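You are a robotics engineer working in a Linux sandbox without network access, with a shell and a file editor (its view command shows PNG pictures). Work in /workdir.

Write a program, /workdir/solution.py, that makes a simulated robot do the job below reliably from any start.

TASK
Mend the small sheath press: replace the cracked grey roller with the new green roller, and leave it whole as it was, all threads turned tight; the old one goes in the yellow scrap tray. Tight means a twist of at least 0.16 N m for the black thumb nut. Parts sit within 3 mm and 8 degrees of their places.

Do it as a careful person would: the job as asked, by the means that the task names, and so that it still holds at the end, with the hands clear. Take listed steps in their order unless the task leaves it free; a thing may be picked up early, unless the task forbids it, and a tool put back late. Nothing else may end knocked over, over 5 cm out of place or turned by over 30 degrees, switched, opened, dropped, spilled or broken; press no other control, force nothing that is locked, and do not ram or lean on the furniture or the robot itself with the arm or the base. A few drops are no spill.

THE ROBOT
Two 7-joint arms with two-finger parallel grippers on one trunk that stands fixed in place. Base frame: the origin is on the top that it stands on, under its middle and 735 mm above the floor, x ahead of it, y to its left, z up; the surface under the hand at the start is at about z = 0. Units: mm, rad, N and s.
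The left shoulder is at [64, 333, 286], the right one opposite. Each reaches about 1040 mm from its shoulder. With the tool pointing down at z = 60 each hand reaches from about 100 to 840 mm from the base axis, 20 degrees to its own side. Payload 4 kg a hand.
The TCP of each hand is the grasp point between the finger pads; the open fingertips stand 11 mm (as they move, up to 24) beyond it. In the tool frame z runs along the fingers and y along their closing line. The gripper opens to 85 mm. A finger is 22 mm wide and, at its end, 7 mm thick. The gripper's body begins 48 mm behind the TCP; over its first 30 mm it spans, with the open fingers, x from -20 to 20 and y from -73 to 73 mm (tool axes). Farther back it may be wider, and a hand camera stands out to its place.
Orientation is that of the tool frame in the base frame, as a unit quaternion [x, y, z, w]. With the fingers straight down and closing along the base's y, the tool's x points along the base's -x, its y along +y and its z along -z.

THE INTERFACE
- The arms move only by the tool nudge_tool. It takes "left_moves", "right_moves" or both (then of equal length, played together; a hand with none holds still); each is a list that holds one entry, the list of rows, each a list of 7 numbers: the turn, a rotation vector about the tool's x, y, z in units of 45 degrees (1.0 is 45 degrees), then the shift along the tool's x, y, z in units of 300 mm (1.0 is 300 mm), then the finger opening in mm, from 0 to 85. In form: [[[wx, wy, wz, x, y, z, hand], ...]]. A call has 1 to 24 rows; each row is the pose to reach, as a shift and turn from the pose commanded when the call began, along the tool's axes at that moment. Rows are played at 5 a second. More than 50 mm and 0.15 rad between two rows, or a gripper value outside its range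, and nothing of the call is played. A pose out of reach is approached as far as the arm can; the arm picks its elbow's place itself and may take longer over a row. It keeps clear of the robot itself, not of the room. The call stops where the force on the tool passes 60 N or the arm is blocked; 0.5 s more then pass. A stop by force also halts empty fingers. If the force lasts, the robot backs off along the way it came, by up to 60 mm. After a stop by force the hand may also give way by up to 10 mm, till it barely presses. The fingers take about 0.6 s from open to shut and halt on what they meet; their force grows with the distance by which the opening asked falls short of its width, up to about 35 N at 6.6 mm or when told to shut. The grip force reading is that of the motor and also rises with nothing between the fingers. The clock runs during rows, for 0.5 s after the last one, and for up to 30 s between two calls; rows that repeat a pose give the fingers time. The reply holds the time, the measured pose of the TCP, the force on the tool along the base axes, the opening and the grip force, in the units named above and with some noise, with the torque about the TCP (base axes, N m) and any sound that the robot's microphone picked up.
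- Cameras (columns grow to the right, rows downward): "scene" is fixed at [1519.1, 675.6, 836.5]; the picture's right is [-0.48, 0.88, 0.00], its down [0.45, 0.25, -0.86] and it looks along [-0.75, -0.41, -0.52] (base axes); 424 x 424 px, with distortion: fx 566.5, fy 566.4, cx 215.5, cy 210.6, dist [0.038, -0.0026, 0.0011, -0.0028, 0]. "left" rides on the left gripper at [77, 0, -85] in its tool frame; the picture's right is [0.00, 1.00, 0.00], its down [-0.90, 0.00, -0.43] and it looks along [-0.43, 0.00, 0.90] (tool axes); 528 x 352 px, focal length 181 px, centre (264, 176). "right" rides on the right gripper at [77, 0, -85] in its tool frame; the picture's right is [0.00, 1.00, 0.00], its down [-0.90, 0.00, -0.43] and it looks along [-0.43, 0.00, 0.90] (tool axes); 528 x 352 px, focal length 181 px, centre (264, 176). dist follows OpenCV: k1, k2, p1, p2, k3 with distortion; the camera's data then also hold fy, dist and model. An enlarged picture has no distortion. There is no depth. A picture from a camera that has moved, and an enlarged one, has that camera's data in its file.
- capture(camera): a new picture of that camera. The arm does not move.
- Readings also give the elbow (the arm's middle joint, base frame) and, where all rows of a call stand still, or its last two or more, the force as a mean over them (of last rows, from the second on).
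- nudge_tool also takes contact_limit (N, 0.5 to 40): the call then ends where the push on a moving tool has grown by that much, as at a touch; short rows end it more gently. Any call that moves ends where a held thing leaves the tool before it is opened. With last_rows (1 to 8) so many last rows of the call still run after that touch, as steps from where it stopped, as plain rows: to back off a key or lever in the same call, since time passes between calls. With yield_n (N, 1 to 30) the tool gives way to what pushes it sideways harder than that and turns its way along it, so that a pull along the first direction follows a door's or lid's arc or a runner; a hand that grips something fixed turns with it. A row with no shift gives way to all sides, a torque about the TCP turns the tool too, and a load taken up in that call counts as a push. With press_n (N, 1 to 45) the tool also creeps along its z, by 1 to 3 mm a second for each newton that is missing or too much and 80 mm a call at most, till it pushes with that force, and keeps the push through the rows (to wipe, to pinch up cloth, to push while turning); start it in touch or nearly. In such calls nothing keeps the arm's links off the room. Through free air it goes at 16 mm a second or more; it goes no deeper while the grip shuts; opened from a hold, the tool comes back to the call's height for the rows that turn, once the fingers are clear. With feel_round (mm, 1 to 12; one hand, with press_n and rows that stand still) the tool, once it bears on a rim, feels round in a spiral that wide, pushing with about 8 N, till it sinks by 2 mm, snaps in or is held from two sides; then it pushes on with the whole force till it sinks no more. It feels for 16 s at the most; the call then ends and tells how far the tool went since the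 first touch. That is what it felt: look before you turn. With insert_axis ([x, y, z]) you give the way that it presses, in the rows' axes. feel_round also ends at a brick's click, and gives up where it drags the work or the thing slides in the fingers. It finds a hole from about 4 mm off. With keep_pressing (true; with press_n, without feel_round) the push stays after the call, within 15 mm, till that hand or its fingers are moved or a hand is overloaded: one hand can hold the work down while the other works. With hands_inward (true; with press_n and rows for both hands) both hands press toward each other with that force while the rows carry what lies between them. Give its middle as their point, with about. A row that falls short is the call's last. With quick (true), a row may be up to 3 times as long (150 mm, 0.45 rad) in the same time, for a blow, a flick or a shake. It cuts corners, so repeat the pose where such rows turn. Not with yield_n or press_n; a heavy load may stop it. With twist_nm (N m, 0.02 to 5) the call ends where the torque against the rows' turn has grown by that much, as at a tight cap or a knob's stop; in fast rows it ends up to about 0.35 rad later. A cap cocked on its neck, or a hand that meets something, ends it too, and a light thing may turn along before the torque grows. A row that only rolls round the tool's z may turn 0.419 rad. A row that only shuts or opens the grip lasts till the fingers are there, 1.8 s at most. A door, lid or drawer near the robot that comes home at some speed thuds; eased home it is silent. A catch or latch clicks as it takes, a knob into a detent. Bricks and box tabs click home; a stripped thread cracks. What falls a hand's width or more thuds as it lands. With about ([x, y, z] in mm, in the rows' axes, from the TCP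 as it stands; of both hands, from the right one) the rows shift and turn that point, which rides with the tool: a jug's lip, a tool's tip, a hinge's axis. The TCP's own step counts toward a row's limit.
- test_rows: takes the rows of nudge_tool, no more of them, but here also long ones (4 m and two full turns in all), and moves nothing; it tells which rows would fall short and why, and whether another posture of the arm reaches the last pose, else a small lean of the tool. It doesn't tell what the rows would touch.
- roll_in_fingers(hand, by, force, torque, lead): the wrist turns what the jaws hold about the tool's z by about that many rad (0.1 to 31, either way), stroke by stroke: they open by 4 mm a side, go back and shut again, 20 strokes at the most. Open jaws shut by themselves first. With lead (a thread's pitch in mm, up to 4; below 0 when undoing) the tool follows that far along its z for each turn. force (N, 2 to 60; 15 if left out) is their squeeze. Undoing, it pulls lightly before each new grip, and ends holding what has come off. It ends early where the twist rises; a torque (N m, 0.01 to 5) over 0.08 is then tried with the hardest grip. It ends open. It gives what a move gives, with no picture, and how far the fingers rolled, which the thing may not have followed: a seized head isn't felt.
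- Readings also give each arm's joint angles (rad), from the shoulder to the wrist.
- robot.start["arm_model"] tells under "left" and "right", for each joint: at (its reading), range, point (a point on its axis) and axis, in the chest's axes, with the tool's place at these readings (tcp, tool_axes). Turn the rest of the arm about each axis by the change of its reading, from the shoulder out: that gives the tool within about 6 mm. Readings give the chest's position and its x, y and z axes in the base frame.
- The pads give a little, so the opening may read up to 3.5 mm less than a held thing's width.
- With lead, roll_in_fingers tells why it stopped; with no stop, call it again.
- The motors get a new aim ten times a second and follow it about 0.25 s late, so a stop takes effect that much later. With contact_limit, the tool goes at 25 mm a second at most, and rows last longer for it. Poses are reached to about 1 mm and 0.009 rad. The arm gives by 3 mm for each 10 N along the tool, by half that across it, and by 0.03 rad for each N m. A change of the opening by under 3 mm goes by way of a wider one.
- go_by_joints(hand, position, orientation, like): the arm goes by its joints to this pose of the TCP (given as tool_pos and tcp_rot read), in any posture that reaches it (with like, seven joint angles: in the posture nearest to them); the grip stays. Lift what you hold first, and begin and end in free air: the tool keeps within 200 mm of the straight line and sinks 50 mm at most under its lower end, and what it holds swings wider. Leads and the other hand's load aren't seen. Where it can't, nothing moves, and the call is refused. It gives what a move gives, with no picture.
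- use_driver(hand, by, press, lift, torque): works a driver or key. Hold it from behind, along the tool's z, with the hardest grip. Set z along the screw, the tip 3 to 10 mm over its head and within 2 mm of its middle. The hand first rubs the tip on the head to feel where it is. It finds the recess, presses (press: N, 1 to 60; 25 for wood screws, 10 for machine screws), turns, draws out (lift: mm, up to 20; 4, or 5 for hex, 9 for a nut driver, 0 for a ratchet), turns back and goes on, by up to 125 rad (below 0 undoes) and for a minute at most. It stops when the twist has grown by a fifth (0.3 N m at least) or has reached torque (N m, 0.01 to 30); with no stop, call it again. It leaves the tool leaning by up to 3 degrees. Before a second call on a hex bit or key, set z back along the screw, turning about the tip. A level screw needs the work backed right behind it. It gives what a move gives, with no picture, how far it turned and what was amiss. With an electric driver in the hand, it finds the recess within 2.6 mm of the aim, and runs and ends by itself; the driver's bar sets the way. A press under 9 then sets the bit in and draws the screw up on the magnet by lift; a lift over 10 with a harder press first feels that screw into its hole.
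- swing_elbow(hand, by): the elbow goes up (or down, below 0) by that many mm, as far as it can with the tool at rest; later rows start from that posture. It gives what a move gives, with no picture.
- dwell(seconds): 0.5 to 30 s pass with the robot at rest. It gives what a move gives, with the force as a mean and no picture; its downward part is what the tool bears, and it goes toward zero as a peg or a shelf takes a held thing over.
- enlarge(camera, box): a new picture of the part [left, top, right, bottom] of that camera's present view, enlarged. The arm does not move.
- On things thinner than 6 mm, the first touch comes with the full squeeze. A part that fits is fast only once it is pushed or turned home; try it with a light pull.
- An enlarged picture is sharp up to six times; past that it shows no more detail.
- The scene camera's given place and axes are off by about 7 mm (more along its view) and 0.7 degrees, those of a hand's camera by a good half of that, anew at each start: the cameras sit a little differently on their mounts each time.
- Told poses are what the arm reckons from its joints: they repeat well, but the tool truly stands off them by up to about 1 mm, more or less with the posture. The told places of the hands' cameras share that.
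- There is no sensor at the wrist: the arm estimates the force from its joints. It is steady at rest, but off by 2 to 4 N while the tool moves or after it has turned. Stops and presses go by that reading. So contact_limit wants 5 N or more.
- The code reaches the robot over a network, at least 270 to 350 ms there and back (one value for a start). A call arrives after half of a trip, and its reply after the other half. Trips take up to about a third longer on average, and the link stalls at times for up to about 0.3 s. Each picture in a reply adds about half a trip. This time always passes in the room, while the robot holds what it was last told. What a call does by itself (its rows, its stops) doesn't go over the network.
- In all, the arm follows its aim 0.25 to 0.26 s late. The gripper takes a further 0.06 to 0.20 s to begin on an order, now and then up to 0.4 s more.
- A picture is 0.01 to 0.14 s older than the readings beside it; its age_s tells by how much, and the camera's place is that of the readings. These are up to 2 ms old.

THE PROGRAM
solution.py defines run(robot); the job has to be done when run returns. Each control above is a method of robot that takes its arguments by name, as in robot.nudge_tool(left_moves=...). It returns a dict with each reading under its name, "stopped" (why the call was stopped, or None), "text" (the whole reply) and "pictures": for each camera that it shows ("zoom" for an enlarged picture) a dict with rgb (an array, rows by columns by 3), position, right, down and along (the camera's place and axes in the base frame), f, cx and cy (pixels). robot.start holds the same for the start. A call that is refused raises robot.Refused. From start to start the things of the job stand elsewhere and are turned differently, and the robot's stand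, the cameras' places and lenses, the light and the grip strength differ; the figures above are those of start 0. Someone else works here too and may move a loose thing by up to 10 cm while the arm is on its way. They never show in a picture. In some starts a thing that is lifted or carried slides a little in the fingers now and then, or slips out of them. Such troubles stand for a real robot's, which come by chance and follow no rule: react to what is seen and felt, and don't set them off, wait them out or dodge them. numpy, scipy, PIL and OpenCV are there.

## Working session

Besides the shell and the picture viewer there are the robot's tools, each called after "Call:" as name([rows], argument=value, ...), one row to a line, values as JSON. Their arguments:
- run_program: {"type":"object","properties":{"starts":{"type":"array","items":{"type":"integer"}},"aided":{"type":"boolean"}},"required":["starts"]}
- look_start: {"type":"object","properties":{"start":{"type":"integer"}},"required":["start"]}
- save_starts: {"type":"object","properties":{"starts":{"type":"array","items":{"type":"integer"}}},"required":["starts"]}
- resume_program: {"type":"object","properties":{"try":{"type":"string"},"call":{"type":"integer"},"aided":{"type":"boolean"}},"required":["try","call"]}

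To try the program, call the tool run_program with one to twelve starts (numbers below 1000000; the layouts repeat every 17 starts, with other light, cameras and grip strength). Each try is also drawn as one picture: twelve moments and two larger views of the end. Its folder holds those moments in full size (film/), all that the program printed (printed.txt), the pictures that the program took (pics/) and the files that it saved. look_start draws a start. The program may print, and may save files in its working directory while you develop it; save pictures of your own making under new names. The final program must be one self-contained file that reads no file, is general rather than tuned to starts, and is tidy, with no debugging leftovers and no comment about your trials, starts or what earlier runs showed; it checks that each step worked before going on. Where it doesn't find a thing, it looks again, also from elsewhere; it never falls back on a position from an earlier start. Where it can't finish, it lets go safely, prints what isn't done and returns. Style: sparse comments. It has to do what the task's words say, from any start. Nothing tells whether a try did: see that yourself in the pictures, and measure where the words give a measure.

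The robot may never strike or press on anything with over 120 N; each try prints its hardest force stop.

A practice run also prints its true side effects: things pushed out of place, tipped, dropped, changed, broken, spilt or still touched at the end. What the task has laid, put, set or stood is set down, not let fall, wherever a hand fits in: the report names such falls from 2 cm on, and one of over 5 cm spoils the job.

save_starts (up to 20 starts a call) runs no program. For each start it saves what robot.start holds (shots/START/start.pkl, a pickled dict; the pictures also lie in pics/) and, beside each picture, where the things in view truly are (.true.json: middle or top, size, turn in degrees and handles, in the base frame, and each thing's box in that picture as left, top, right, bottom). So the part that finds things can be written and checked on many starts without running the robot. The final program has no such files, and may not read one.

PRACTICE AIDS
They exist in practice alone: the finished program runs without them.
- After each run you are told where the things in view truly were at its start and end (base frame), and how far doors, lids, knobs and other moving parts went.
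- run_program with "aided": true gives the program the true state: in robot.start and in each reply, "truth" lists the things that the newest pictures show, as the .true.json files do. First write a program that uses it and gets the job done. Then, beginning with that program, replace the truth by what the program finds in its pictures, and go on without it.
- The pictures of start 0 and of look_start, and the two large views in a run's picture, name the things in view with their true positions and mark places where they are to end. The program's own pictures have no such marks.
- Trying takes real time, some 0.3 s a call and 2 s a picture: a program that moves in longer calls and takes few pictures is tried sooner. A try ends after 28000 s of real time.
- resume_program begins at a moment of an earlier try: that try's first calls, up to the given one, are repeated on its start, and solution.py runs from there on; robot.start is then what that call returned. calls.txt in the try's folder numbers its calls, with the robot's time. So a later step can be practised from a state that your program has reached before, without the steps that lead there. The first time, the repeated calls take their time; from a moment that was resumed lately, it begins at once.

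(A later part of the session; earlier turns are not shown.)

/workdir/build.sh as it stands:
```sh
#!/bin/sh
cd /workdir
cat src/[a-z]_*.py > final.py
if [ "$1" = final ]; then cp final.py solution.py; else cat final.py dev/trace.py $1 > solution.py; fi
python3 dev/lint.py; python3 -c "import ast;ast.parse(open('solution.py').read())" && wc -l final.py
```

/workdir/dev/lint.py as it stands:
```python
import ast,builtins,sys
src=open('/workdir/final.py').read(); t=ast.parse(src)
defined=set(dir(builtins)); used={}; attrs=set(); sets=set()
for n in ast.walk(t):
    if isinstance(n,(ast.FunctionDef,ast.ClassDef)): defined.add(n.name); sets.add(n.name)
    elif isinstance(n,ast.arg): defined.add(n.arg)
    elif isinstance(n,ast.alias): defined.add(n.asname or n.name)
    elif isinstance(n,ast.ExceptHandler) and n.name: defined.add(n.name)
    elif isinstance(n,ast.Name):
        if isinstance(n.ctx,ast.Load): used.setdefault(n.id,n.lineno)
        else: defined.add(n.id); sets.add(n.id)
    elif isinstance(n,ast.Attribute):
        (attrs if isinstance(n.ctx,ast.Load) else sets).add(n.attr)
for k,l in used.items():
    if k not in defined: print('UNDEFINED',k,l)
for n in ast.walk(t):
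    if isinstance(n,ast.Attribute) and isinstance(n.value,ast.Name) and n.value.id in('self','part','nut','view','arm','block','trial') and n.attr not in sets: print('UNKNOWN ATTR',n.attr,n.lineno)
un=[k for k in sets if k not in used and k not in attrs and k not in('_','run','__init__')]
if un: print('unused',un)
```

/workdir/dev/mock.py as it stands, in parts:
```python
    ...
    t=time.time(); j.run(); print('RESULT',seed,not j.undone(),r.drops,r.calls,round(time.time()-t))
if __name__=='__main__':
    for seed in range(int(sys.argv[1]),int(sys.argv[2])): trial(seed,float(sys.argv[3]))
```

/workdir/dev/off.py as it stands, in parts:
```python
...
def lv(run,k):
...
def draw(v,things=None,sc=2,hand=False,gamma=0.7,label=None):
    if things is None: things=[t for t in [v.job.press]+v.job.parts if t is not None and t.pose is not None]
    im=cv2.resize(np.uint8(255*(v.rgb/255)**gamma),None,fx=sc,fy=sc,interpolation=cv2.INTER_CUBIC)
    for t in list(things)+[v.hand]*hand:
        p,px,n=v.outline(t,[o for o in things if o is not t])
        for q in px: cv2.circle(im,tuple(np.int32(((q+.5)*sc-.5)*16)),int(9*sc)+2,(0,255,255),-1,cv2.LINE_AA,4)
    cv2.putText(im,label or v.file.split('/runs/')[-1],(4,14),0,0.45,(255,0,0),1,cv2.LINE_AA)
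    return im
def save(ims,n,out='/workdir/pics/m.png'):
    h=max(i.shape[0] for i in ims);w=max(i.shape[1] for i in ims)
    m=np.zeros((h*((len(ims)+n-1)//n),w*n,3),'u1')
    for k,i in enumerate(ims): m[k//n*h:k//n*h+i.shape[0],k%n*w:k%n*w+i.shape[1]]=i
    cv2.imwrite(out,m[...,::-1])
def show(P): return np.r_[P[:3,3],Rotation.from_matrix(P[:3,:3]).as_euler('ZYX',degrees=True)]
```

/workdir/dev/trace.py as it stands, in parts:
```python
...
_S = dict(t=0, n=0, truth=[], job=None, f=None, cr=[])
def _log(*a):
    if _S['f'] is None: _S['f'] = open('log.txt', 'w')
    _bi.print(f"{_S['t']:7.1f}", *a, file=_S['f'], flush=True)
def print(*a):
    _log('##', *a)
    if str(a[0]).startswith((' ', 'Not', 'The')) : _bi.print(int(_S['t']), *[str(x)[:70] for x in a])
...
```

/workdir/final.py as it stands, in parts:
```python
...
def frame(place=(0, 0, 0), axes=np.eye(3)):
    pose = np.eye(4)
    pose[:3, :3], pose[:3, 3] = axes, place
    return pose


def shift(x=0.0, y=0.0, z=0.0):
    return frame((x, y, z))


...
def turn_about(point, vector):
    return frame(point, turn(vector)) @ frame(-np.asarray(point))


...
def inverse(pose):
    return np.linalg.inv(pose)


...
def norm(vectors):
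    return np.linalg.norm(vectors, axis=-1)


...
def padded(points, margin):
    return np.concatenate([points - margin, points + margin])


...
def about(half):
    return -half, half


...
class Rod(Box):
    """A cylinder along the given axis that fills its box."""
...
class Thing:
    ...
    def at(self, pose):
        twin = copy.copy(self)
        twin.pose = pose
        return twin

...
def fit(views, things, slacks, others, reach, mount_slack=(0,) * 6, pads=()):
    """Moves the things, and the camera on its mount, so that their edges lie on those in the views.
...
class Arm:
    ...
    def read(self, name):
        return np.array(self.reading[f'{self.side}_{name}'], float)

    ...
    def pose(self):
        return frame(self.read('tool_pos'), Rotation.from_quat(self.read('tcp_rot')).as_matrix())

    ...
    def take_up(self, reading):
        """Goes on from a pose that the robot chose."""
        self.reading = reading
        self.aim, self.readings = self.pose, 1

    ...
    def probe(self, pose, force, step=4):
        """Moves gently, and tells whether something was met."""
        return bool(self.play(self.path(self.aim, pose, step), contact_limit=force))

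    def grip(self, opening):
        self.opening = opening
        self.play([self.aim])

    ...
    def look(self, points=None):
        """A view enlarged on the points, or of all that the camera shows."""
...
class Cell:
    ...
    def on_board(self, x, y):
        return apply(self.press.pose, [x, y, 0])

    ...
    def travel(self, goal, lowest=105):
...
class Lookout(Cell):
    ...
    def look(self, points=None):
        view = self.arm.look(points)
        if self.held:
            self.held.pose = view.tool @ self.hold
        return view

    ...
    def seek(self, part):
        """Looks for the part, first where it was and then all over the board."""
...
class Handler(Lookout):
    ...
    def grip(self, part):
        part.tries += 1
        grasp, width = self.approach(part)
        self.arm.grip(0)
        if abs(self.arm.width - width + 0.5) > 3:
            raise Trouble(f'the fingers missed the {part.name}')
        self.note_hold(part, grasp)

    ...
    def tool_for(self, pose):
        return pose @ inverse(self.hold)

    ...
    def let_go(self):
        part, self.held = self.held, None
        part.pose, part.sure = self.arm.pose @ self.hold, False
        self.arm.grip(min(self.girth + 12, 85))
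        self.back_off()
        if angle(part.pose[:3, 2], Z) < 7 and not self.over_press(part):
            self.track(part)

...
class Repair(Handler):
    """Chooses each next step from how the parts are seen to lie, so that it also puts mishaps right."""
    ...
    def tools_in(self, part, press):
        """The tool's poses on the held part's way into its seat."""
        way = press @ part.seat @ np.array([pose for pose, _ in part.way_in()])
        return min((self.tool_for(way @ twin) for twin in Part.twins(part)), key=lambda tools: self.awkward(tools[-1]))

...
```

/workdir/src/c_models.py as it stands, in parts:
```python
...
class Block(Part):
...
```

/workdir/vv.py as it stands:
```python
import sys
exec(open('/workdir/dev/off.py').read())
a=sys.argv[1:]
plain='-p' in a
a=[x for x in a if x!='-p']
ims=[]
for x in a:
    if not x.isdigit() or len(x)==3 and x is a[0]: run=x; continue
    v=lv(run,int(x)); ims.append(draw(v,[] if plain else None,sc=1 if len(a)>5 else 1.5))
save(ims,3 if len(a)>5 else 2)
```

```bash
cd /workdir; python3 mkresume.py 022_start16 577 "pass"; cat > dev/x0.py <<'E'

def _show(self, tag):
    self.look(padded(self.press.points, 5))
    t = sorted([(x['centre'][0] > 580, x['centre'][2], ' '.join(f'{v:g}' for v in x['centre']), x['tilt']) for x in _S['truth'] if any(n in x['name'] for n in ['spring', 'block', 'bar', 'green'])])
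    _log('@@', tag, ' | '.join(f'{c} t{tl}' for _, _, c, tl in t))
def _wait(self, n, s=10):
    for _ in range(n):
        self.arm.reading = self.robot.dwell(seconds=s); _show(self, 'wait')
def _nominal(self):
    for p in [self.bar, *self.blocks, self.new, *self.nuts]:
        p.pose, p.sure = self.press.pose @ p.seat, True
def _settle(self, tool):
    for _ in range(4):
        self.arm.take_up(self.arm.reading)
        if norm((self.arm.pose - tool)[:2, 3]) < 0.4: break
        self.arm.probe(tool, 20, 2)
E
cat > dev/x1.py <<'E'
def _work(self):
    _nominal(self)
    self.travel(frame(self.on_board(0, 0) + 280 * Z, self.facing)); _show(self, 'start')
    for block in self.blocks:
        self.grip(block); _show(self, 'gripped')
        _settle(self, self.tools_in(block, self.press.pose)[-1] @ shift(z=-1)); _show(self, 'centred')
        self.let_go(); _show(self, 'released')
    self.travel(frame(self.on_board(0, 0) + 280 * Z, self.facing)); _show(self, 'away')
    _wait(self, 8)
Repair.work = _work
E
cat dev/resume.py dev/x0.py dev/x1.py > dev/x.py; ./build.sh dev/x.py
```

```text
1641 final.py
```

Call:
resume_program(try="022_start16", call=578, aided=true)

```text
start 16: the program ran to its end; ended at 1782 s after 4 calls; force stops 0; side effects: none; picture: runs/023_start16/film.png
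truly, at the start (base frame, mm): green roller middle [909.0, 139.0, 32.0], turned 110.0 degrees; brass bearing block middle [658.0, 179.0, 139.0], turned 180.0 degrees; red rubber spring middle [658.0, 179.0, 154.0], turned -180.0 degrees; brass bearing block middle [502.0, 179.0, 138.0], turned -180.0 degrees; red rubber spring middle [502.0, 179.0, 153.0], turned -180.0 degrees; top bar middle [580.0, 179.0, 168.0], turned 180.0 degrees; black thumb nut middle [695.0, 179.0, 182.0], turned -180.0 degrees; black thumb nut middle [465.0, 179.0, 182.0], turned -180.0 degrees; cracked grey roller middle [580.0, 178.0, 108.0], turned 180.0 degrees; mangle scrap top [265.0, 169.0, 16.0], turned 180.0 degrees; sheath press leaflet middle [671.0, -117.0, 133.0], turned 170.0 degrees; small sheath press crank middle [567.0, 178.0, 66.0], turned to 12.6 degrees (shut 0.0, open 360.0); small sheath press middle [580.0, 191.0, 98.0], turned -180.0 degrees
truly, at the end (base frame, mm): green roller middle [580.0, 179.0, 108.0], turned 180.0 degrees; brass bearing block middle [658.0, 177.0, 138.0], turned -180.0 degrees; red rubber spring middle [658.0, 176.0, 153.0], turned -167.0 degrees; brass bearing block middle [503.0, 177.0, 138.0], turned 180.0 degrees; red rubber spring middle [503.0, 176.0, 153.0], turned -154.0 degrees; top bar middle [580.0, 178.0, 168.0], turned -180.0 degrees; black thumb nut middle [695.0, 178.0, 182.0], turned 142.0 degrees; black thumb nut middle [465.0, 178.0, 182.0], turned 41.0 degrees; cracked grey roller middle [265.0, 162.0, 36.0], turned -90.0 degrees; mangle scrap top [265.0, 168.0, 16.0], turned 180.0 degrees; small sheath press crank middle [567.0, 180.0, 67.0], turned to 319.3 degrees (shut 0.0, open 360.0); small sheath press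 middle [580.0, 191.0, 98.0], turned 180.0 degrees; repair work board middle [565.0, 211.0, 17.0], turned 180.0 degrees; yellow scrap tray middle [265.0, 168.0, 27.0], turned 180.0 degrees; sheath press leaflet middle [671.0, -117.0, 133.0], turned 170.0 degrees
truly, parts that move: small sheath press crank turns from 0 (shut) to 360 (open) degrees: 12.6 at the start, 12.6 to 419.7 on the way, 319.3 at the end
CRASH ].name, _S['m'], _e(a[0].pose), _truth(a[0])))
                                                                                 ~~^^^^^
KeyError: 'm'
```

```bash
cd /workdir; sed -i "s/_S\['m'\]/_S.get('m')/g" dev/trace.py; cat runs/023_start16/log.txt | head -8 | cut -c1-250; cat dev/resume.py dev/x0.py dev/x1.py > dev/x.py; ./build.sh dev/x.py
```

```text
 1779.3   1 nudge 12  [580.1 177.8 290.1   0.2   0.3   0.1] F [0.6, 0.8, 0.1] w 84.7 q [ 0.1 -0.4  0.2  1.5 -0.4] 
 1779.3 @@ start 580 179 108 t5 | 503 177 138 t4 | 503 176 153 t4 | 580 178 168 t4 | 658 177 138 t4 | 658 176 153 t4
 1779.3 plan [0. 0. 0.] [ 0.   0.  38.2  0.   0.  -0. ] (np.float64(31.8), 16) 0.0
 1781.4   3 nudge 3  [500.6 178.4 215.   -0.1  -0.2   0. ] F [0.2, 0.0, -0.6] w 47.6 q [ 0.1 -0.4  0.2  1.1 -0.5] 
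 1781.4 Traceback (most recent call last):
  File "solution.py", line 1716, in run
    try: _run(_Robot(robot))
         ~~~~^^^^^^^^^^^^^^^
1641 final.py
```

Call:
resume_program(try="022_start16", call=578, aided=true)

```text
start 16: the program ran to its end; ended at 1907 s after 46 calls; force stops 0; side effects: none; picture: runs/024_start16/film.png
truly, at the start (base frame, mm): green roller middle [909.0, 139.0, 32.0], turned 110.0 degrees; brass bearing block middle [658.0, 179.0, 139.0], turned 180.0 degrees; red rubber spring middle [658.0, 179.0, 154.0], turned -180.0 degrees; brass bearing block middle [502.0, 179.0, 138.0], turned -180.0 degrees; red rubber spring middle [502.0, 179.0, 153.0], turned -180.0 degrees; top bar middle [580.0, 179.0, 168.0], turned 180.0 degrees; black thumb nut middle [695.0, 179.0, 182.0], turned -180.0 degrees; black thumb nut middle [465.0, 179.0, 182.0], turned -180.0 degrees; cracked grey roller middle [580.0, 178.0, 108.0], turned 180.0 degrees; mangle scrap top [265.0, 169.0, 16.0], turned 180.0 degrees; sheath press leaflet middle [671.0, -117.0, 133.0], turned 170.0 degrees; small sheath press crank middle [567.0, 178.0, 66.0], turned to 12.6 degrees (shut 0.0, open 360.0); small sheath press middle [580.0, 191.0, 98.0], turned -180.0 degrees
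truly, at the end (base frame, mm): green roller middle [580.0, 179.0, 108.0], turned -180.0 degrees; brass bearing block middle [658.0, 177.0, 138.0], turned 180.0 degrees; red rubber spring middle [659.0, 176.0, 153.0], turned -166.0 degrees; brass bearing block middle [503.0, 177.0, 138.0], turned -180.0 degrees; red rubber spring middle [503.0, 176.0, 153.0], turned -153.0 degrees; top bar middle [581.0, 178.0, 168.0], turned -180.0 degrees; black thumb nut middle [695.0, 178.0, 182.0], turned 142.0 degrees; black thumb nut middle [465.0, 178.0, 182.0], turned 41.0 degrees; cracked grey roller middle [265.0, 162.0, 36.0], turned -90.0 degrees; mangle scrap top [265.0, 168.0, 16.0], turned 180.0 degrees; small sheath press crank middle [567.0, 180.0, 67.0], turned to 307.6 degrees (shut 0.0, open 360.0); small sheath press middle [580.0, 191.0, 98.0], turned -180.0 degrees; repair work board middle [565.0, 211.0, 17.0], turned 180.0 degrees; sheath press leaflet middle [671.0, -117.0, 133.0], turned 170.0 degrees; yellow scrap tray middle [265.0, 168.0, 27.0], turned 180.0 degrees
truly, parts that move: small sheath press crank turns from 0 (shut) to 360 (open) degrees: 12.6 at the start, 12.6 to 319.3 on the way, 307.6 at the end
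1906 The press is mended.
```

```bash
cd /workdir; W=170 ./lg 024_start16
```

```text
 1779.3 1 nudge 12 [579.5 178.2 290.2 0.1 0.3 0.3] F [0.5, 0.8, 0.3] w 84.7 
 1779.3 @@ start 580 179 108 t5 | 503 177 138 t4 | 503 176 153 t4 | 580 178 168 t4 | 658 177 138 t4 | 658 176 153 t4
 1779.3 plan [0. 0. 0.] [0. 0. 38.2 0. 0. -0.] (np.float64(31.8), 16) 0.0
 1781.3 3 nudge 3 [500.8 178.4 215.5 0.2 -0.2 0.1] F [-0.2, 0.5, -0.1] w 47.6 
 1781.3 track 4 near block None [501.5 178.3 117.3 -0.1 -0. -0.] true [503.0, 177.0, 138.0] 180.0 tilt 4 (0) err [-1.5 1.3 0.5]
 1782.8 5 nudge 1 [501.6 177.7 189.9 -0.3 0. -0.] F [0.0, -1.4, -0.4] w 47.6 
 1785.5 6 nudge 9 {'cl': 10} [501.5 178.3 155.2 -0.3 0. -0.] F [-1.3, 0.1, 0.0] w 47.6 
 1786.9 7 nudge 1 [501.5 178.2 155.5 -0.3 -0.1 0.] F [-2.8, 0.7, 4.6] w 32.5 
 1786.9 @@ gripped 580 179 108 t6 | 502 178 138 t2 | 502 177 153 t2 | 580 179 168 t2 | 658 177 138 t3 | 658 176 153 t3
 1788.5 9 nudge 1 {'cl': 20} [501.4 178.3 155.6 0.2 0.2 0.] F [0.9, -1.1, 0.8] w 32.5 
 1789.7 10 nudge 1 {'cl': 20} [501.2 178.4 155.4 -0.3 0.1 -0.] F [-1.4, 1.1, 1.9] w 31.9 
 1789.7 @@ centred 580 179 108 t7 | 502 178 138 t2 | 502 177 153 t2 | 580 179 169 t2 | 658 178 138 t2 | 658 176 153 t2
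 1791.5 12 nudge 1 [501. 178.3 155.4 -0.3 0.1 -0.1] F [-1.3, 1.5, 0.5] w 44.4 
 1793.6 13 nudge 6 {'cl': 15} [500.5 177.8 180.3 -0.3 -0. -0.1] F [1.2, -1.5, -0.4] w 44.4 
 1794.6 14 nudge 1 [501. 178.6 215.8 -0.3 -0. -0.1] F [0.8, -0.8, -1.4] w 44.4 
 1794.6 @@ released 580 179 108 t6 | 502 177 138 t3 | 502 176 153 t3 | 580 178 168 t3 | 658 177 138 t3 | 658 176 153 t3
 1794.6 plan [0. 0. 0.] [0. 0. 38.2 0. 0. -0.] (np.float64(31.8), 16) 0.0
 1796.9 16 nudge 4 [656.5 178.5 215.2 0.1 0.2 -0.2] F [-0.5, -1.5, -2.0] w 48.4 
 1796.9 track 17 far block None [657.5 178.2 117.3 -0.1 -0. -0.] true [658.0, 177.0, 138.0] -180.0 tilt 3 (0) err [-0.5 1.2 0.5]
 1798.4 18 nudge 1 [657.3 178.6 191. 0.1 -0.2 -0.1] F [0.0, -1.0, -3.0] w 48.4 
 1801.1 19 nudge 9 {'cl': 10} [657.2 178.5 154.6 0.2 0. -0.1] F [0.5, 0.6, 1.7] w 48.4 
 1803.8 20 nudge 1 [657.6 178.4 155. 0.1 -0.2 -0.] F [2.6, 0.0, 0.2] w 31.9 
 1803.8 @@ gripped 580 179 108 t8 | 502 178 138 t2 | 502 177 153 t2 | 580 179 169 t0 | 658 179 139 t0 | 658 178 154 t0
 1805.3 22 nudge 1 {'cl': 20} [657.9 178.1 155. 0.2 -0.2 -0.] F [-0.6, 1.2, -3.6] w 31.9 
 1805.3 @@ centred 503 177 138 t3 | 502 176 153 t3 | 580 178 169 t0 | 581 179 108 t7 | 658 178 139 t0 | 658 177 154 t0
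 1808.3 24 nudge 1 [658.3 177.6 153.5 0.1 -0.2 -0.] F [0.0, 0.2, 0.5] w 44.4 
 1810.3 25 nudge 6 {'cl': 15} [658. 178.3 180.7 0.1 -0.3 -0.] F [-1.2, 1.1, -0.5] w 44.4 
 1811.5 26 nudge 1 [657.8 178.4 216. 0.1 -0.3 -0.] F [-1.9, 1.0, 0.4] w 44.4 
 1811.5 @@ released 580 179 108 t6 | 503 177 138 t3 | 503 176 153 t3 | 658 177 138 t3 | 659 176 153 t3 | 581 178 168 t3
 1813.5 28 nudge 3 [579.6 179.2 292.6 -0.3 0.2 0.1] F [-2.1, 0.8, 0.7] w 44.4 
 1813.5 @@ away 580 179 108 t6 | 503 177 138 t3 | 503 176 153 t3 | 658 177 138 t3 | 659 176 153 t3 | 581 178 168 t3
 1824.9 30 dwell 0 {'seconds': 10} [580.2 179.1 292.2 -0.3 0.5 0.1] F [-1.3, 1.6, -0.2] w 44.4 
 1824.9 @@ wait 580 179 108 t6 | 503 177 138 t3 | 503 176 153 t3 | 658 177 138 t3 | 659 176 153 t3 | 581 178 168 t3
 1836.4 32 dwell 0 {'seconds': 10} [580.2 179.1 292.2 -0.3 0.5 0.1] F [-1.0, 1.4, 0.3] w 44.4 
 1836.4 @@ wait 580 179 108 t6 | 503 177 138 t3 | 503 176 153 t3 | 658 177 138 t3 | 659 176 153 t3 | 581 178 168 t3
 1847.7 34 dwell 0 {'seconds': 10} [580.2 179.1 292.2 -0.3 0.5 0.1] F [-0.4, 1.4, 0.2] w 44.4 
 1847.7 @@ wait 580 179 108 t6 | 503 177 138 t3 | 503 176 153 t3 | 658 177 138 t3 | 659 176 153 t3 | 581 178 168 t3
 1859.1 36 dwell 0 {'seconds': 10} [580.2 179.1 292.2 -0.3 0.5 0.1] F [-1.0, 1.2, 0.1] w 44.4 
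 1859.1 @@ wait 580 179 108 t6 | 503 177 138 t3 | 503 176 153 t3 | 658 177 138 t3 | 659 176 153 t3 | 581 178 168 t3
 1870.5 38 dwell 0 {'seconds': 10} [580.2 179.1 292.2 -0.5 0.5 0.1] F [-1.5, 1.6, 0.0] w 44.4 
 1870.5 @@ wait 580 179 108 t6 | 503 177 138 t3 | 503 176 153 t3 | 658 177 138 t3 | 659 176 153 t3 | 581 178 168 t3
 1881.9 40 dwell 0 {'seconds': 10} [580.2 179.1 292.2 -0.3 0.5 0.1] F [-1.8, 1.1, 0.0] w 44.4 
 1881.9 @@ wait 580 179 108 t6 | 503 177 138 t3 | 503 176 153 t3 | 658 177 138 t3 | 659 176 153 t3 | 581 178 168 t3
 1893.3 42 dwell 0 {'seconds': 10} [580.2 179.1 292.2 -0.3 0.5 0.1] F [-2.2, 1.3, 0.1] w 44.4 
 1893.3 @@ wait 580 179 108 t6 | 503 177 138 t3 | 503 176 153 t3 | 658 177 138 t3 | 659 176 153 t3 | 581 178 168 t3
 1904.8 44 dwell 0 {'seconds': 10} [580.2 179.1 292.2 -0.3 0.5 0.1] F [-2.3, 1.2, 0.1] w 44.4 
 1904.8 @@ wait 580 179 108 t6 | 503 177 138 t3 | 503 176 153 t3 | 658 177 138 t3 | 659 176 153 t3 | 581 178 168 t3
 1906.4 46 nudge 1 [580.6 178.1 312.3 -0.5 0.5 -0.] F [-1.8, 0.2, -0.5] w 44.4 
 1906.4 ## The press is mended.
 1906.4 cpu 1.574042732
```

```bash
cd /workdir; cat dev/off.py; grep -a 'survey' runs/022_start16/log.txt | tail -9 | cut -c1-190; python3 vv.py 022_start16 556 559 561 564 -p
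```

```text
import pickle,glob,sys,time
exec(''.join(open(f).read() for f in sorted(glob.glob('/workdir/src/[a-z]_*.py'))))
np.set_printoptions(precision=2,suppress=True,linewidth=200)
def lv(run,k):
    f=glob.glob(f'/workdir/runs/{run}*/v{k:04d}.pkl')[0]; d=pickle.load(open(f,'rb'))
    pic=dict(d['pic']); pic['rgb']=cv2.imdecode(pic['rgb'],-1)
    View.mount=d['mount']; View.white=d['white']
    v=View(pic,d['w']); v.d=d; v.file=f
    j=Repair(None); v.job=j
    if d['press'] is not None: j.press=Thing(PRESS,d['press'])
    for p in j.parts:
        p.pose=d['parts'].get(p.name)
        if p.name==d['held']: j.held=p; j.hold=d['hold']; p.pose=v.tool@j.hold
    v.part={p.name:p for p in j.parts}
    return v
def draw(v,things=None,sc=2,hand=False,gamma=0.7,label=None):
    if things is None: things=[t for t in [v.job.press]+v.job.parts if t is not None and t.pose is not None]
    im=cv2.resize(np.uint8(255*(v.rgb/255)**gamma),None,fx=sc,fy=sc,interpolation=cv2.INTER_CUBIC)
    for t in list(things)+[v.hand]*hand:
        p,px,n=v.outline(t,[o for o in things if o is not t])
        for q in px: cv2.circle(im,tuple(np.int32(((q+.5)*sc-.5)*16)),int(9*sc)+2,(0,255,255),-1,cv2.LINE_AA,4)
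    cv2.putText(im,label or v.file.split('/runs/')[-1],(4,14),0,0.45,(255,0,0),1,cv2.LINE_AA)
    return im
def save(ims,n,out='/workdir/pics/m.png'):
    h=max(i.shape[0] for i in ims);w=max(i.shape[1] for i in ims)
    m=np.zeros((h*((len(ims)+n-1)//n),w*n,3),'u1')
    for k,i in enumerate(ims): m[k//n*h:k//n*h+i.shape[0],k%n*w:k%n*w+i.shape[1]]=i
    cv2.imwrite(out,m[...,::-1])
def show(P): return np.r_[P[:3,3],Rotation.from_matrix(P[:3,:3]).as_euler('ZYX',degrees=True)]
 1669.6 survey 540 far nut True [0.85, 0.17]  [694.7 178.1 182.4  87.6   0.2  -0. ] true [695.0, 178.0, 182.0] 142.0 tilt 0 (0) err [-0.3  0.1  0.4] 1.0
 1678.3 survey 544 near nut True [0.84, 0.37]  [464.8 178.5 183.1 -83.1   0.3  -0. ] true [465.0, 178.0, 182.0] 41.0 tilt 0 (0) err [-0.2  0.5  1.1] 1.0
 1687.2 survey 548 far nut True [0.85, 0.24, 0.17]  [ 694.5  178.1  182.7 -152.4   -0.1    0. ] true [695.0, 178.0, 182.0] 142.0 tilt 0 (0) err [-0.5  0.1  0.7] 1.1
 1696.0 survey 552 top bar True [0.72, 0.71, 0.7]  [579.5 177.8 168.4  -0.1   0.1   3.8] true [580.0, 178.0, 168.0] -180.0 tilt 4 (4) err [-0.5 -0.2  0.4] 8.8
 1718.9 survey 558 near block True [0.81, 0.79]  [502.1 178.4 117.7  -0.    0.    3.6] true [503.0, 177.0, 138.0] 180.0 tilt 4 (4) err [-0.9  0.1  0.9] 1.0
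 1733.9 survey 564 far block True [0.86, 0.85]  [657.5 178.2 117.9  -0.   -0.1   3.5] true [658.0, 177.0, 138.0] -180.0 tilt 4 (3) err [-0.5 -0.1  1.1] 1.2
 1743.9 survey 569 green roller True [0.82, 0.41]  [579.7 178.9 108.2  -0.    0.1   0.1] true [580.0, 179.0, 108.0] 180.0 tilt 5 (0) err [-0.3 -0.1  0.2] 2.0
 1753.6 survey 573 scrap tray True [0.67, 0.52, 0.45]  [264.1 169.1  12.5  -0.1   0.    0.4] true [265.0, 168.0, 27.0] 180.0 tilt 0 (0) err [-0.9  1.   0.5] 10.4
 1771.5 survey 577 grey roller True [0.86]  [264.6 161.8  36.   90.    0.2   0.2] true [265.0, 162.0, 36.0] -90.0 tilt 6 (0) err [-0.4 -0.2  0. ] 2.3Traceback (most recent call last):
  File "/workdir/vv.py", line 9, in <module>
    v=lv(run,int(x)); ims.append(draw(v,[] if plain else None,sc=1 if len(a)>5 else 1.5))
  File "<string>", line 5, in lv
IndexError: list index out of range
```

```bash
cd /workdir; ls runs/022_start16/v05[5-6]*; python3 - <<'E'
exec(open('dev/off.py').read())
import os
ks=[int(f[-8:-4]) for f in sorted(glob.glob('runs/022_start16/v05[5-6]*'))][2:6]
print(ks)
save([draw(lv('022_start16',k),[],sc=1.5) for k in ks],2)
E
```

```text
runs/022_start16/v0550.pkl
runs/022_start16/v0552.pkl
runs/022_start16/v0555.pkl
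runs/022_start16/v0558.pkl
runs/022_start16/v0561.pkl
runs/022_start16/v0564.pkl
runs/022_start16/v0566.pkl
runs/022_start16/v0569.pkl
[555, 558, 561, 564]
```

View /workdir/pics/m.png

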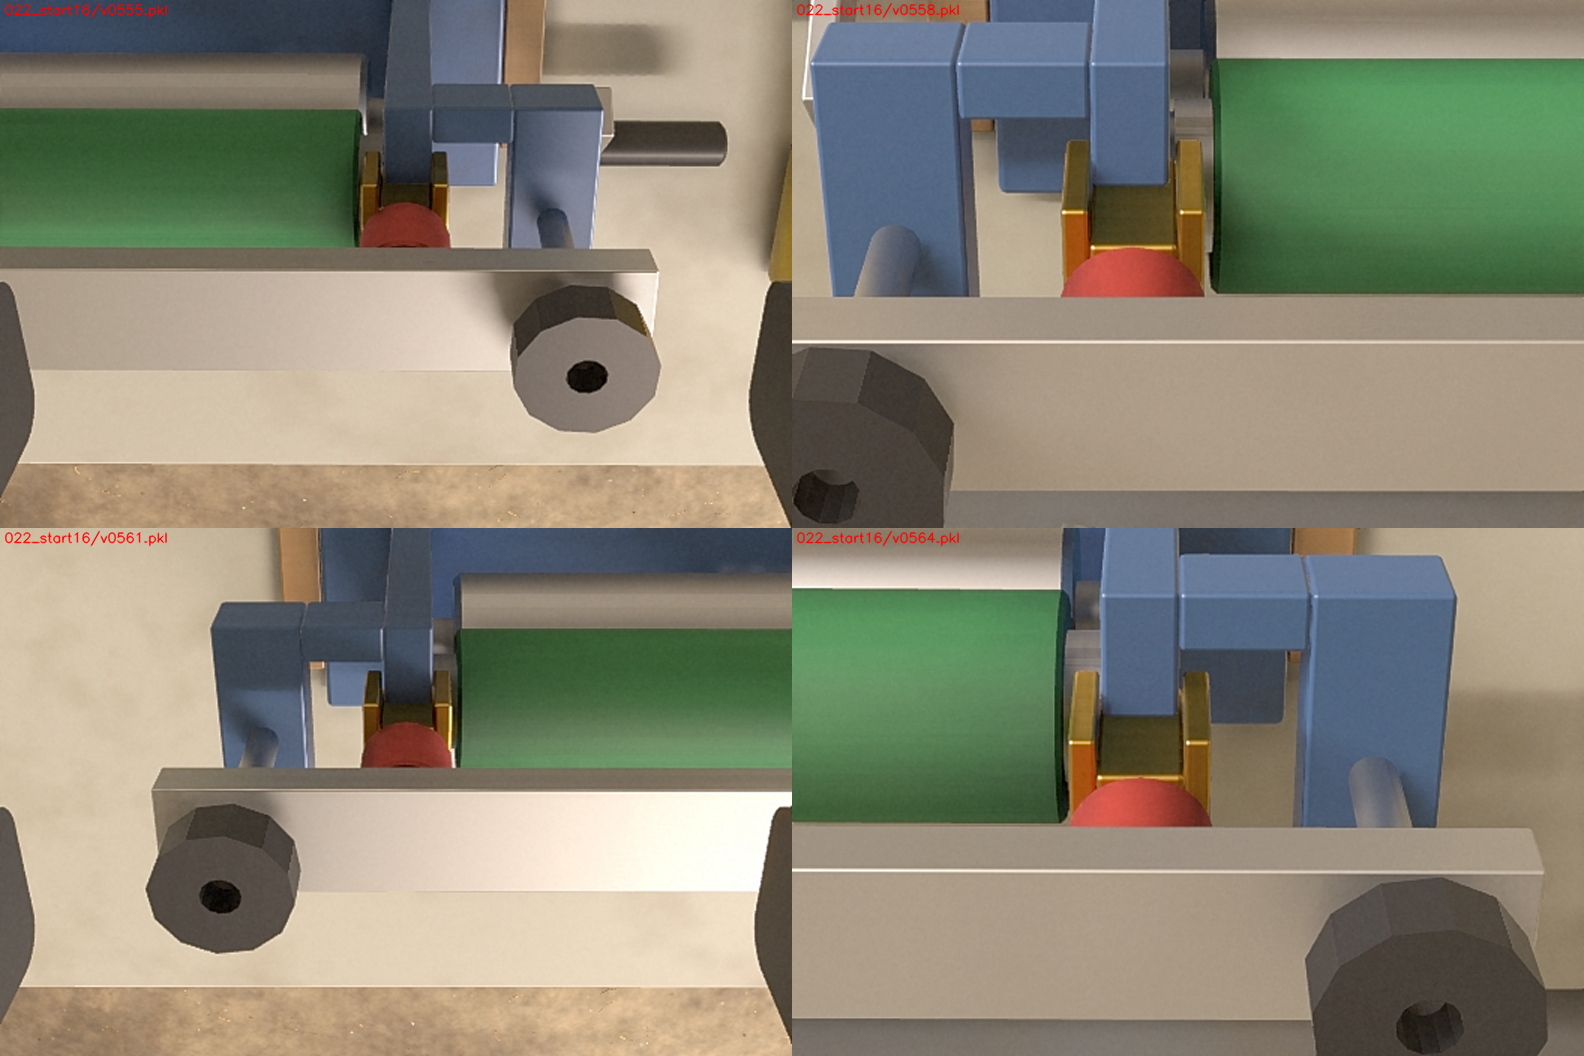

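```bash
cd /workdir; cat > dev/sp.py <<'E'
exec(open('dev/off.py').read())
import re
def measure(run, ks, name):
    vs=[lv(run,k) for k in ks]
    j=vs[-1].job; block=vs[-1].part[name]
    P0=j.press.pose.copy()
    others=[p for p in j.parts if p.pose is not None]
    for v in vs:
        pr=j.press.at(P0.copy())
        fit([v],[pr],[(1.5,1.5,0.3,0,0,0.05)],others,1.5)
        v.told=P0@inverse(pr.pose)@v.told
    b=Thing(Block.bare,block.pose.copy()); s=Thing([Rod(2,10.8,about(10),'red',bevel=1)],block.pose@shift(z=36))
    rest=[j.press]+[p for p in others if p is not block]
    for r in (2,1):
        fit(vs,[b],[(2,2,1,4,4,3)],rest+[s],r)
    s.pose=b.pose@shift(z=36)
    for r in (2,1): fit(vs,[s],[(1.5,1.5,0.1,0.1,0.1,0)],rest+[b],r)
    ob=show(inverse(block.seat)@inverse(P0)@b.pose); os_=(inverse(block.seat@shift(z=36))@inverse(P0)@s.pose)[:3,3]
    t=min([x for x in vs[-1].d['truth'] if 'spring' in x['name']],key=lambda x:norm(x['centre']-s.place))
    print(run,name[:4],'block',ob,'spring',os_,'d',round(norm(os_),2),'true',t['centre'],t['tilt'])
if __name__=='__main__':
  for run in sys.argv[1:]:
    L=open(glob.glob(f'runs/{run}*/log.txt')[0],errors='ignore').read()
    all_=[int(f[-8:-4]) for f in sorted(glob.glob(f'runs/{run}*/v*.pkl'))]
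    for name in ('near block','far block'):
        k=int(re.findall(r'survey (\d+) '+name,L)[-1]); i=all_.index(k)
        measure(run,all_[i-1:i+1],name)
E
python3 dev/sp.py 022_start2 022_start4 022_start8 022_start10 022_start11 022_start12 022_start13 022_start14 022_start15 022_start16
```

```text
022_start2 near block [ 0.01  0.06 -0.39 -0.05 -0.43  3.07] spring [-0.21 -1.83 -0.45] d 1.9 true [502.0, 176.0, 153.0] 2
022_start2 far  block [-0.47  0.47 -0.17 -0.5   0.51  4.43] spring [ 0.13 -1.62 -0.25] d 1.64 true [658.0, 176.0, 153.0] 2
022_start4 near block [ 0.66  0.74 -0.35 -0.63 -0.61 -1.98] spring [-0.27  2.86 -0.42] d 2.91 true [503.0, 181.0, 153.0] 3
022_start4 far  block [ 0.02  0.7   0.23 -0.3   0.13 -2.21] spring [-0.58  3.02  0.17] d 3.08 true [658.0, 181.0, 153.0] 3
022_start8 near block [ 0.43  0.21  0.59 -1.38  0.59 -3.17] spring [0.8  4.23 0.42] d 4.33 true [502.0, 181.0, 153.0] 4
022_start8 far  block [-0.34 -0.3   0.1  -0.1   0.47 -4.59] spring [-0.    3.81 -0.11] d 3.81 true [658.0, 181.0, 153.0] 4
022_start10 near block [ 0.03  0.14 -0.29 -0.11 -0.67  3.76] spring [-0.78 -2.07 -0.37] d 2.24 true [501.0, 176.0, 153.0] 3
022_start10 far  block [-0.8   0.05  0.13 -0.09  0.37  2.87] spring [-0.09 -1.4   0.09] d 1.4 true [658.0, 176.0, 153.0] 3
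022_start11 near block [ 0.19  0.24 -0.01  0.08 -0.54  3.62] spring [-0.53 -1.67 -0.07] d 1.76 true [501.0, 176.0, 153.0] 3
022_start11 far  block [-0.55  0.21 -0.11 -0.02  0.56  3.88] spring [-0.19 -2.13 -0.19] d 2.15 true [657.0, 176.0, 153.0] 3
022_start12 near block [ 0.67 -0.   -0.47 -0.02 -0.92 -2.7 ] spring [-0.56  2.43 -0.58] d 2.56 true [502.0, 181.0, 153.0] 3
022_start12 far  block [-0.05  0.38 -0.45 -0.74  0.21 -1.64] spring [-0.26  2.86 -0.51] d 2.91 true [658.0, 181.0, 153.0] 3
022_start13 near block [ 0.53  0.17 -0.13 -0.41 -0.5   3.88] spring [ 0.35 -1.37 -0.15] d 1.42 true [502.0, 176.0, 153.0] 3
022_start13 far  block [ 0.01  0.07 -0.3  -0.32  0.36  2.91] spring [ 0.3  -1.29 -0.33] d 1.37 true [658.0, 177.0, 153.0] 3
022_start14 near block [ 0.54  0.37 -0.12  0.3  -0.26 -2.65] spring [ 0.46  3.42 -0.23] d 3.46 true [503.0, 181.0, 153.0] 3
022_start14 far  block [ 0.08  1.02 -0.59 -0.33  0.39 -1.22] spring [ 0.44  2.65 -0.64] d 2.76 true [659.0, 181.0, 153.0] 3
022_start15 near block [ 0.54  0.08 -0.17  0.14 -0.34 -3.48] spring [ 0.3   3.71 -0.33] d 3.74 true [502.0, 181.0, 153.0] 3
022_start15 far  block [ 0.07  0.94 -0.28 -0.57  0.14 -2.09] spring [-0.2   3.21 -0.35] d 3.24 true [658.0, 181.0, 153.0] 3
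022_start16 near block [ 0.52  0.88  0.52  0.37 -0.07  5.25] spring [ 0.52 -1.78  0.44] d 1.91 true [503.0, 176.0, 153.0] 4
022_start16 far  block [ 0.09  1.04  0.65 -0.47  0.11  5.44] spring [ 0.49 -1.43  0.57] d 1.62 true [658.0, 176.0, 153.0] 4
```

```bash
cd /workdir; cat > dev/x1.py <<'E'
def _work(self):
    _nominal(self)
    lean = np.radians(3.4) * X
    self.travel(frame(self.on_board(0, 0) + 280 * Z, self.facing)); _show(self, 'start')
    for block in self.blocks:
        block.pose = self.press.pose @ block.seat @ turn_about(0 * Z, lean)
        self.levelled = lambda part: part.pose
        self.grip(block); _show(self, 'gripped')
        _settle(self, self.tool_for(self.press.pose @ block.seat @ turn_about(20 * Z, lean))); _show(self, 'centred')
        self.let_go(); _show(self, 'released')
    self.travel(frame(self.on_board(0, 0) + 280 * Z, self.facing)); _show(self, 'away')
    _wait(self, 4, 15)
    for block in self.blocks: self.seek(block)
Repair.work = _work
E
cat dev/resume.py dev/x0.py dev/x1.py > dev/x.py; ./build.sh dev/x.py
```

```text
1641 final.py
```

Call:
resume_program(try="022_start16", call=578, aided=true)

```text
start 16: the program ran to its end; ended at 1812 s after 19 calls; force stops 0; side effects: none; picture: runs/025_start16/film.png
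truly, at the start (base frame, mm): green roller middle [909.0, 139.0, 32.0], turned 110.0 degrees; brass bearing block middle [658.0, 179.0, 139.0], turned 180.0 degrees; red rubber spring middle [658.0, 179.0, 154.0], turned -180.0 degrees; brass bearing block middle [502.0, 179.0, 138.0], turned -180.0 degrees; red rubber spring middle [502.0, 179.0, 153.0], turned -180.0 degrees; top bar middle [580.0, 179.0, 168.0], turned 180.0 degrees; black thumb nut middle [695.0, 179.0, 182.0], turned -180.0 degrees; black thumb nut middle [465.0, 179.0, 182.0], turned -180.0 degrees; cracked grey roller middle [580.0, 178.0, 108.0], turned 180.0 degrees; mangle scrap top [265.0, 169.0, 16.0], turned 180.0 degrees; sheath press leaflet middle [671.0, -117.0, 133.0], turned 170.0 degrees; small sheath press crank middle [567.0, 178.0, 66.0], turned to 12.6 degrees (shut 0.0, open 360.0); small sheath press middle [580.0, 191.0, 98.0], turned -180.0 degrees
truly, at the end (base frame, mm): green roller middle [580.0, 179.0, 108.0], turned 180.0 degrees; brass bearing block middle [658.0, 177.0, 138.0], turned 180.0 degrees; red rubber spring middle [658.0, 176.0, 153.0], turned -167.0 degrees; brass bearing block middle [502.0, 178.0, 138.0], turned 180.0 degrees; red rubber spring middle [502.0, 176.0, 153.0], turned -156.0 degrees; top bar middle [580.0, 178.0, 168.0], turned 180.0 degrees; black thumb nut middle [695.0, 178.0, 182.0], turned 142.0 degrees; black thumb nut middle [465.0, 179.0, 182.0], turned 41.0 degrees; cracked grey roller middle [265.0, 162.0, 36.0], turned -90.0 degrees; mangle scrap top [265.0, 168.0, 16.0], turned 180.0 degrees; small sheath press crank middle [567.0, 177.0, 67.0], turned to 416.1 degrees (shut 0.0, open 360.0); small sheath press middle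 [580.0, 191.0, 98.0], turned 180.0 degrees; repair work board middle [565.0, 211.0, 17.0], turned 180.0 degrees; sheath press leaflet middle [671.0, -117.0, 133.0], turned 170.0 degrees; yellow scrap tray middle [265.0, 168.0, 27.0], turned 180.0 degrees
truly, parts that move: small sheath press crank turns from 0 (shut) to 360 (open) degrees: 12.6 at the start, 12.6 to 421.9 on the way, 416.1 at the end
CRASH in plan_grasp
    raise Trouble(f'the {part.name} cannot be gripped where it lies')
<run_path>.Trouble: the far block cannot be gripped where it lies
```

```bash
cd /workdir; W=170 ./lg 025_start16; python3 dev/sp.py 025_start16
```

```text
 1779.3 1 nudge 12 [579.9 177.7 289.9 -0.2 0.2 0.2] F [0.2, 0.6, 0.1] w 84.7 
 1779.3 @@ start 580 179 108 t5 | 503 177 138 t4 | 503 176 153 t4 | 580 178 168 t4 | 658 177 138 t4 | 658 176 153 t4
 1779.3 plan [0. 0. 0.] [-0. -16.6 33.7 90. -40. -0.] (np.float64(21.2), 8) 3.9
 1787.3 3 nudge 13 [501.4 135.3 200.9 90. -43.3 -0.2] F [-2.1, -2.3, 0.5] w 29.3 
 1787.3 track 4 near block None [501.5 178.3 117.3 -0.1 -0. 3.4] true [503.0, 177.0, 138.0] 180.0 tilt 4 (3) err [-1.5 0.1 0.5]
 1788.9 5 nudge 1 [500.9 135.7 175.9 90. -43.4 -0.1] F [-1.3, -2.4, -0.4] w 29.3 
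 1791.6 6 nudge 9 {'cl': 10} [500.9 159.9 149.4 90.1 -43.3 -0.] F [-0.8, 1.3, 1.3] w 29.3 
 1792.8 7 nudge 1 [501.2 159.7 150.3 90.1 -43.3 -0.2] F [1.0, 1.4, 1.1] w 21.5 
 1792.8 @@ gripped 580 179 108 t7 | 501 177 138 t4 | 501 176 153 t3 | 579 178 169 t3 | 658 177 138 t3 | 658 176 153 t3
 1794.4 9 nudge 1 {'cl': 20} [501.4 159.9 150.2 89.8 -43.4 0.2] F [0.6, -3.5, 3.8] w 21.5 
 1795.5 10 nudge 1 {'cl': 20} [501.4 160.1 150.2 90.4 -43.2 -0.2] F [2.4, -1.8, 1.2] w 21.5 
 1796.6 11 nudge 1 {'cl': 20} [501.5 160.1 150.1 89.8 -43.3 0.1] F [-0.6, -3.8, 1.1] w 21.2 
 1797.7 12 nudge 1 {'cl': 20} [502. 160.5 150.1 89.7 -42.9 0.4] F [0.4, -5.8, 2.1] w 21.2 
 1797.7 @@ centred 580 179 108 t51 | 502 178 139 t2 | 502 177 154 t2 | 580 179 169 t2 | 658 178 138 t1 | 658 177 153 t2
 1800.4 14 nudge 1 [502.1 161. 150.5 89.5 -43.2 0.1] F [0.2, -0.1, -0.1] w 33.6 
 1802.2 15 nudge 5 {'cl': 15} [501.7 146.4 167. 90.2 -43.9 0.] F [1.7, 0.2, -1.2] w 33.6 
 1803.3 16 nudge 1 [501.6 140.1 198.8 90.1 -43.7 0.1] F [2.0, 0.1, -0.2] w 33.6 
 1803.3 @@ released 580 179 108 t108 | 502 178 139 t3 | 502 176 153 t3 | 658 178 139 t3 | 658 176 153 t3 | 581 178 169 t3
 1803.3 plan [0. 0. 0.] [0. 18.2 30.7 90. 60. -0.] (np.float64(21.2), 8) 3.3
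 1811.1 18 nudge 15 [658.2 225.1 192.8 90. 56.4 0.4] F [3.8, 1.0, 0.2] w 29.3 
 1811.1 track 19 far block 0.94 [656.8 174.6 117.3 -3.6 0. 2.2] true [658.0, 177.0, 138.0] 180.0 tilt 4 (2) err [-1.2 -3.2 0.5]
 1811.1 Traceback (most recent call last):
 File "solution.py", line 1716, in run
 try: _run(_Robot(robot))
 ~~~~^^^^^^^^^^^^^^^
 File "solution.py", line 1641, in run
 Repair(robot).run()
 ~~~~~~~~~~~~~~~~~^^
 File "solution.py", line 1635, in run
 self.work()
 ~~~~~~~~~^^
 File "solution.py", line 1762, in _work
 self.grip(block); _show(self, 'gripped')
 ~~~~~~~~~^^^^^^^
 File "solution.py", line 1441, in grip
 super().grip(part)
 ~~~~~~~~~~~~^^^^^^
 File "solution.py", line 1178, in grip
 grasp, width = self.approach(part)
 ~~~~~~~~~~~~~^^^^^^
 File "solution.py", line 1160, in approach
 twin, grasp, width, room = self.plan_grasp(part)
 ~~~~~~~~~~~~~~~^^^^^^
 File "solution.py", line 1693, in g
 out = f(self, *a, **k)
 File "solution.py", line 1155, in plan_grasp
 raise Trouble(f'the {part.name} cannot be gripped where it lies')
<run_path>.Trouble: the far block cannot be gripped where it lies

 1811.1 cpu 12.252453907Traceback (most recent call last):
  File "/workdir/dev/sp.py", line 26, in <module>
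    k=int(re.findall(r'survey (\d+) '+name,L)[-1]); i=all_.index(k)
          ~~~~~~~~~~~~~~~~~~~~~~~~~~~~~~~~~~~^^^^
IndexError: list index out of range
```

```bash
cd /workdir; cat > dev/x1.py <<'E'
def _work(self):
    _nominal(self)
    lean = np.radians(4) * X
    self.travel(frame(self.on_board(0, 0) + 280 * Z, self.facing)); _show(self, 'start')
    for block in self.blocks:
        block.pose = self.press.pose @ block.seat @ shift(y=-0.7)
        self.grip(block); _show(self, 'gripped')
        _settle(self, self.tool_for(self.press.pose @ block.seat @ turn_about(26 * Z, lean))); _show(self, 'centred')
        self.let_go(); _show(self, 'released')
    self.travel(frame(self.on_board(0, 0) + 280 * Z, self.facing)); _show(self, 'away')
    _wait(self, 4, 15)
    for block in self.blocks: self.seek(block)
Repair.work = _work
E
cat dev/resume.py dev/x0.py dev/x1.py > dev/x.py; ./build.sh dev/x.py
```

```text
1641 final.py
```

Call:
resume_program(try="022_start16", call=578, aided=true)

```text
start 16: the program ran to its end; ended at 1911 s after 50 calls; force stops 0; side effects: none; picture: runs/026_start16/film.png
truly, at the start (base frame, mm): green roller middle [909.0, 139.0, 32.0], turned 110.0 degrees; brass bearing block middle [658.0, 179.0, 139.0], turned 180.0 degrees; red rubber spring middle [658.0, 179.0, 154.0], turned -180.0 degrees; brass bearing block middle [502.0, 179.0, 138.0], turned -180.0 degrees; red rubber spring middle [502.0, 179.0, 153.0], turned -180.0 degrees; top bar middle [580.0, 179.0, 168.0], turned 180.0 degrees; black thumb nut middle [695.0, 179.0, 182.0], turned -180.0 degrees; black thumb nut middle [465.0, 179.0, 182.0], turned -180.0 degrees; cracked grey roller middle [580.0, 178.0, 108.0], turned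 180.0 degrees; mangle scrap top [265.0, 169.0, 16.0], turned 180.0 degrees; sheath press leaflet middle [671.0, -117.0, 133.0], turned 170.0 degrees; small sheath press crank middle [567.0, 178.0, 66.0], turned to 12.6 degrees (shut 0.0, open 360.0); small sheath press middle [580.0, 191.0, 98.0], turned -180.0 degrees
truly, at the end (base frame, mm): green roller middle [580.0, 179.0, 108.0], turned 180.0 degrees; brass bearing block middle [658.0, 177.0, 138.0], turned 180.0 degrees; red rubber spring middle [657.0, 177.0, 153.0], turned -169.0 degrees; brass bearing block middle [502.0, 177.0, 138.0], turned 180.0 degrees; red rubber spring middle [502.0, 176.0, 153.0], turned -154.0 degrees; top bar middle [580.0, 178.0, 168.0], turned 180.0 degrees; black thumb nut middle [695.0, 178.0, 182.0], turned 142.0 degrees; black thumb nut middle [465.0, 178.0, 182.0], turned 41.0 degrees; cracked grey roller middle [265.0, 162.0, 36.0], turned -90.0 degrees; mangle scrap top [265.0, 168.0, 16.0], turned 180.0 degrees; small sheath press crank middle [567.0, 180.0, 67.0], turned to 312.6 degrees (shut 0.0, open 360.0); small sheath press middle [580.0, 191.0, 98.0], turned -180.0 degrees; repair work board middle [565.0, 211.0, 17.0], turned -180.0 degrees; sheath press leaflet middle [671.0, -117.0, 133.0], turned 170.0 degrees
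truly, parts that move: small sheath press crank turns from 0 (shut) to 360 (open) degrees: 12.6 at the start, 12.6 to 319.3 on the way, 312.6 at the end
1911 The press is mended.
```

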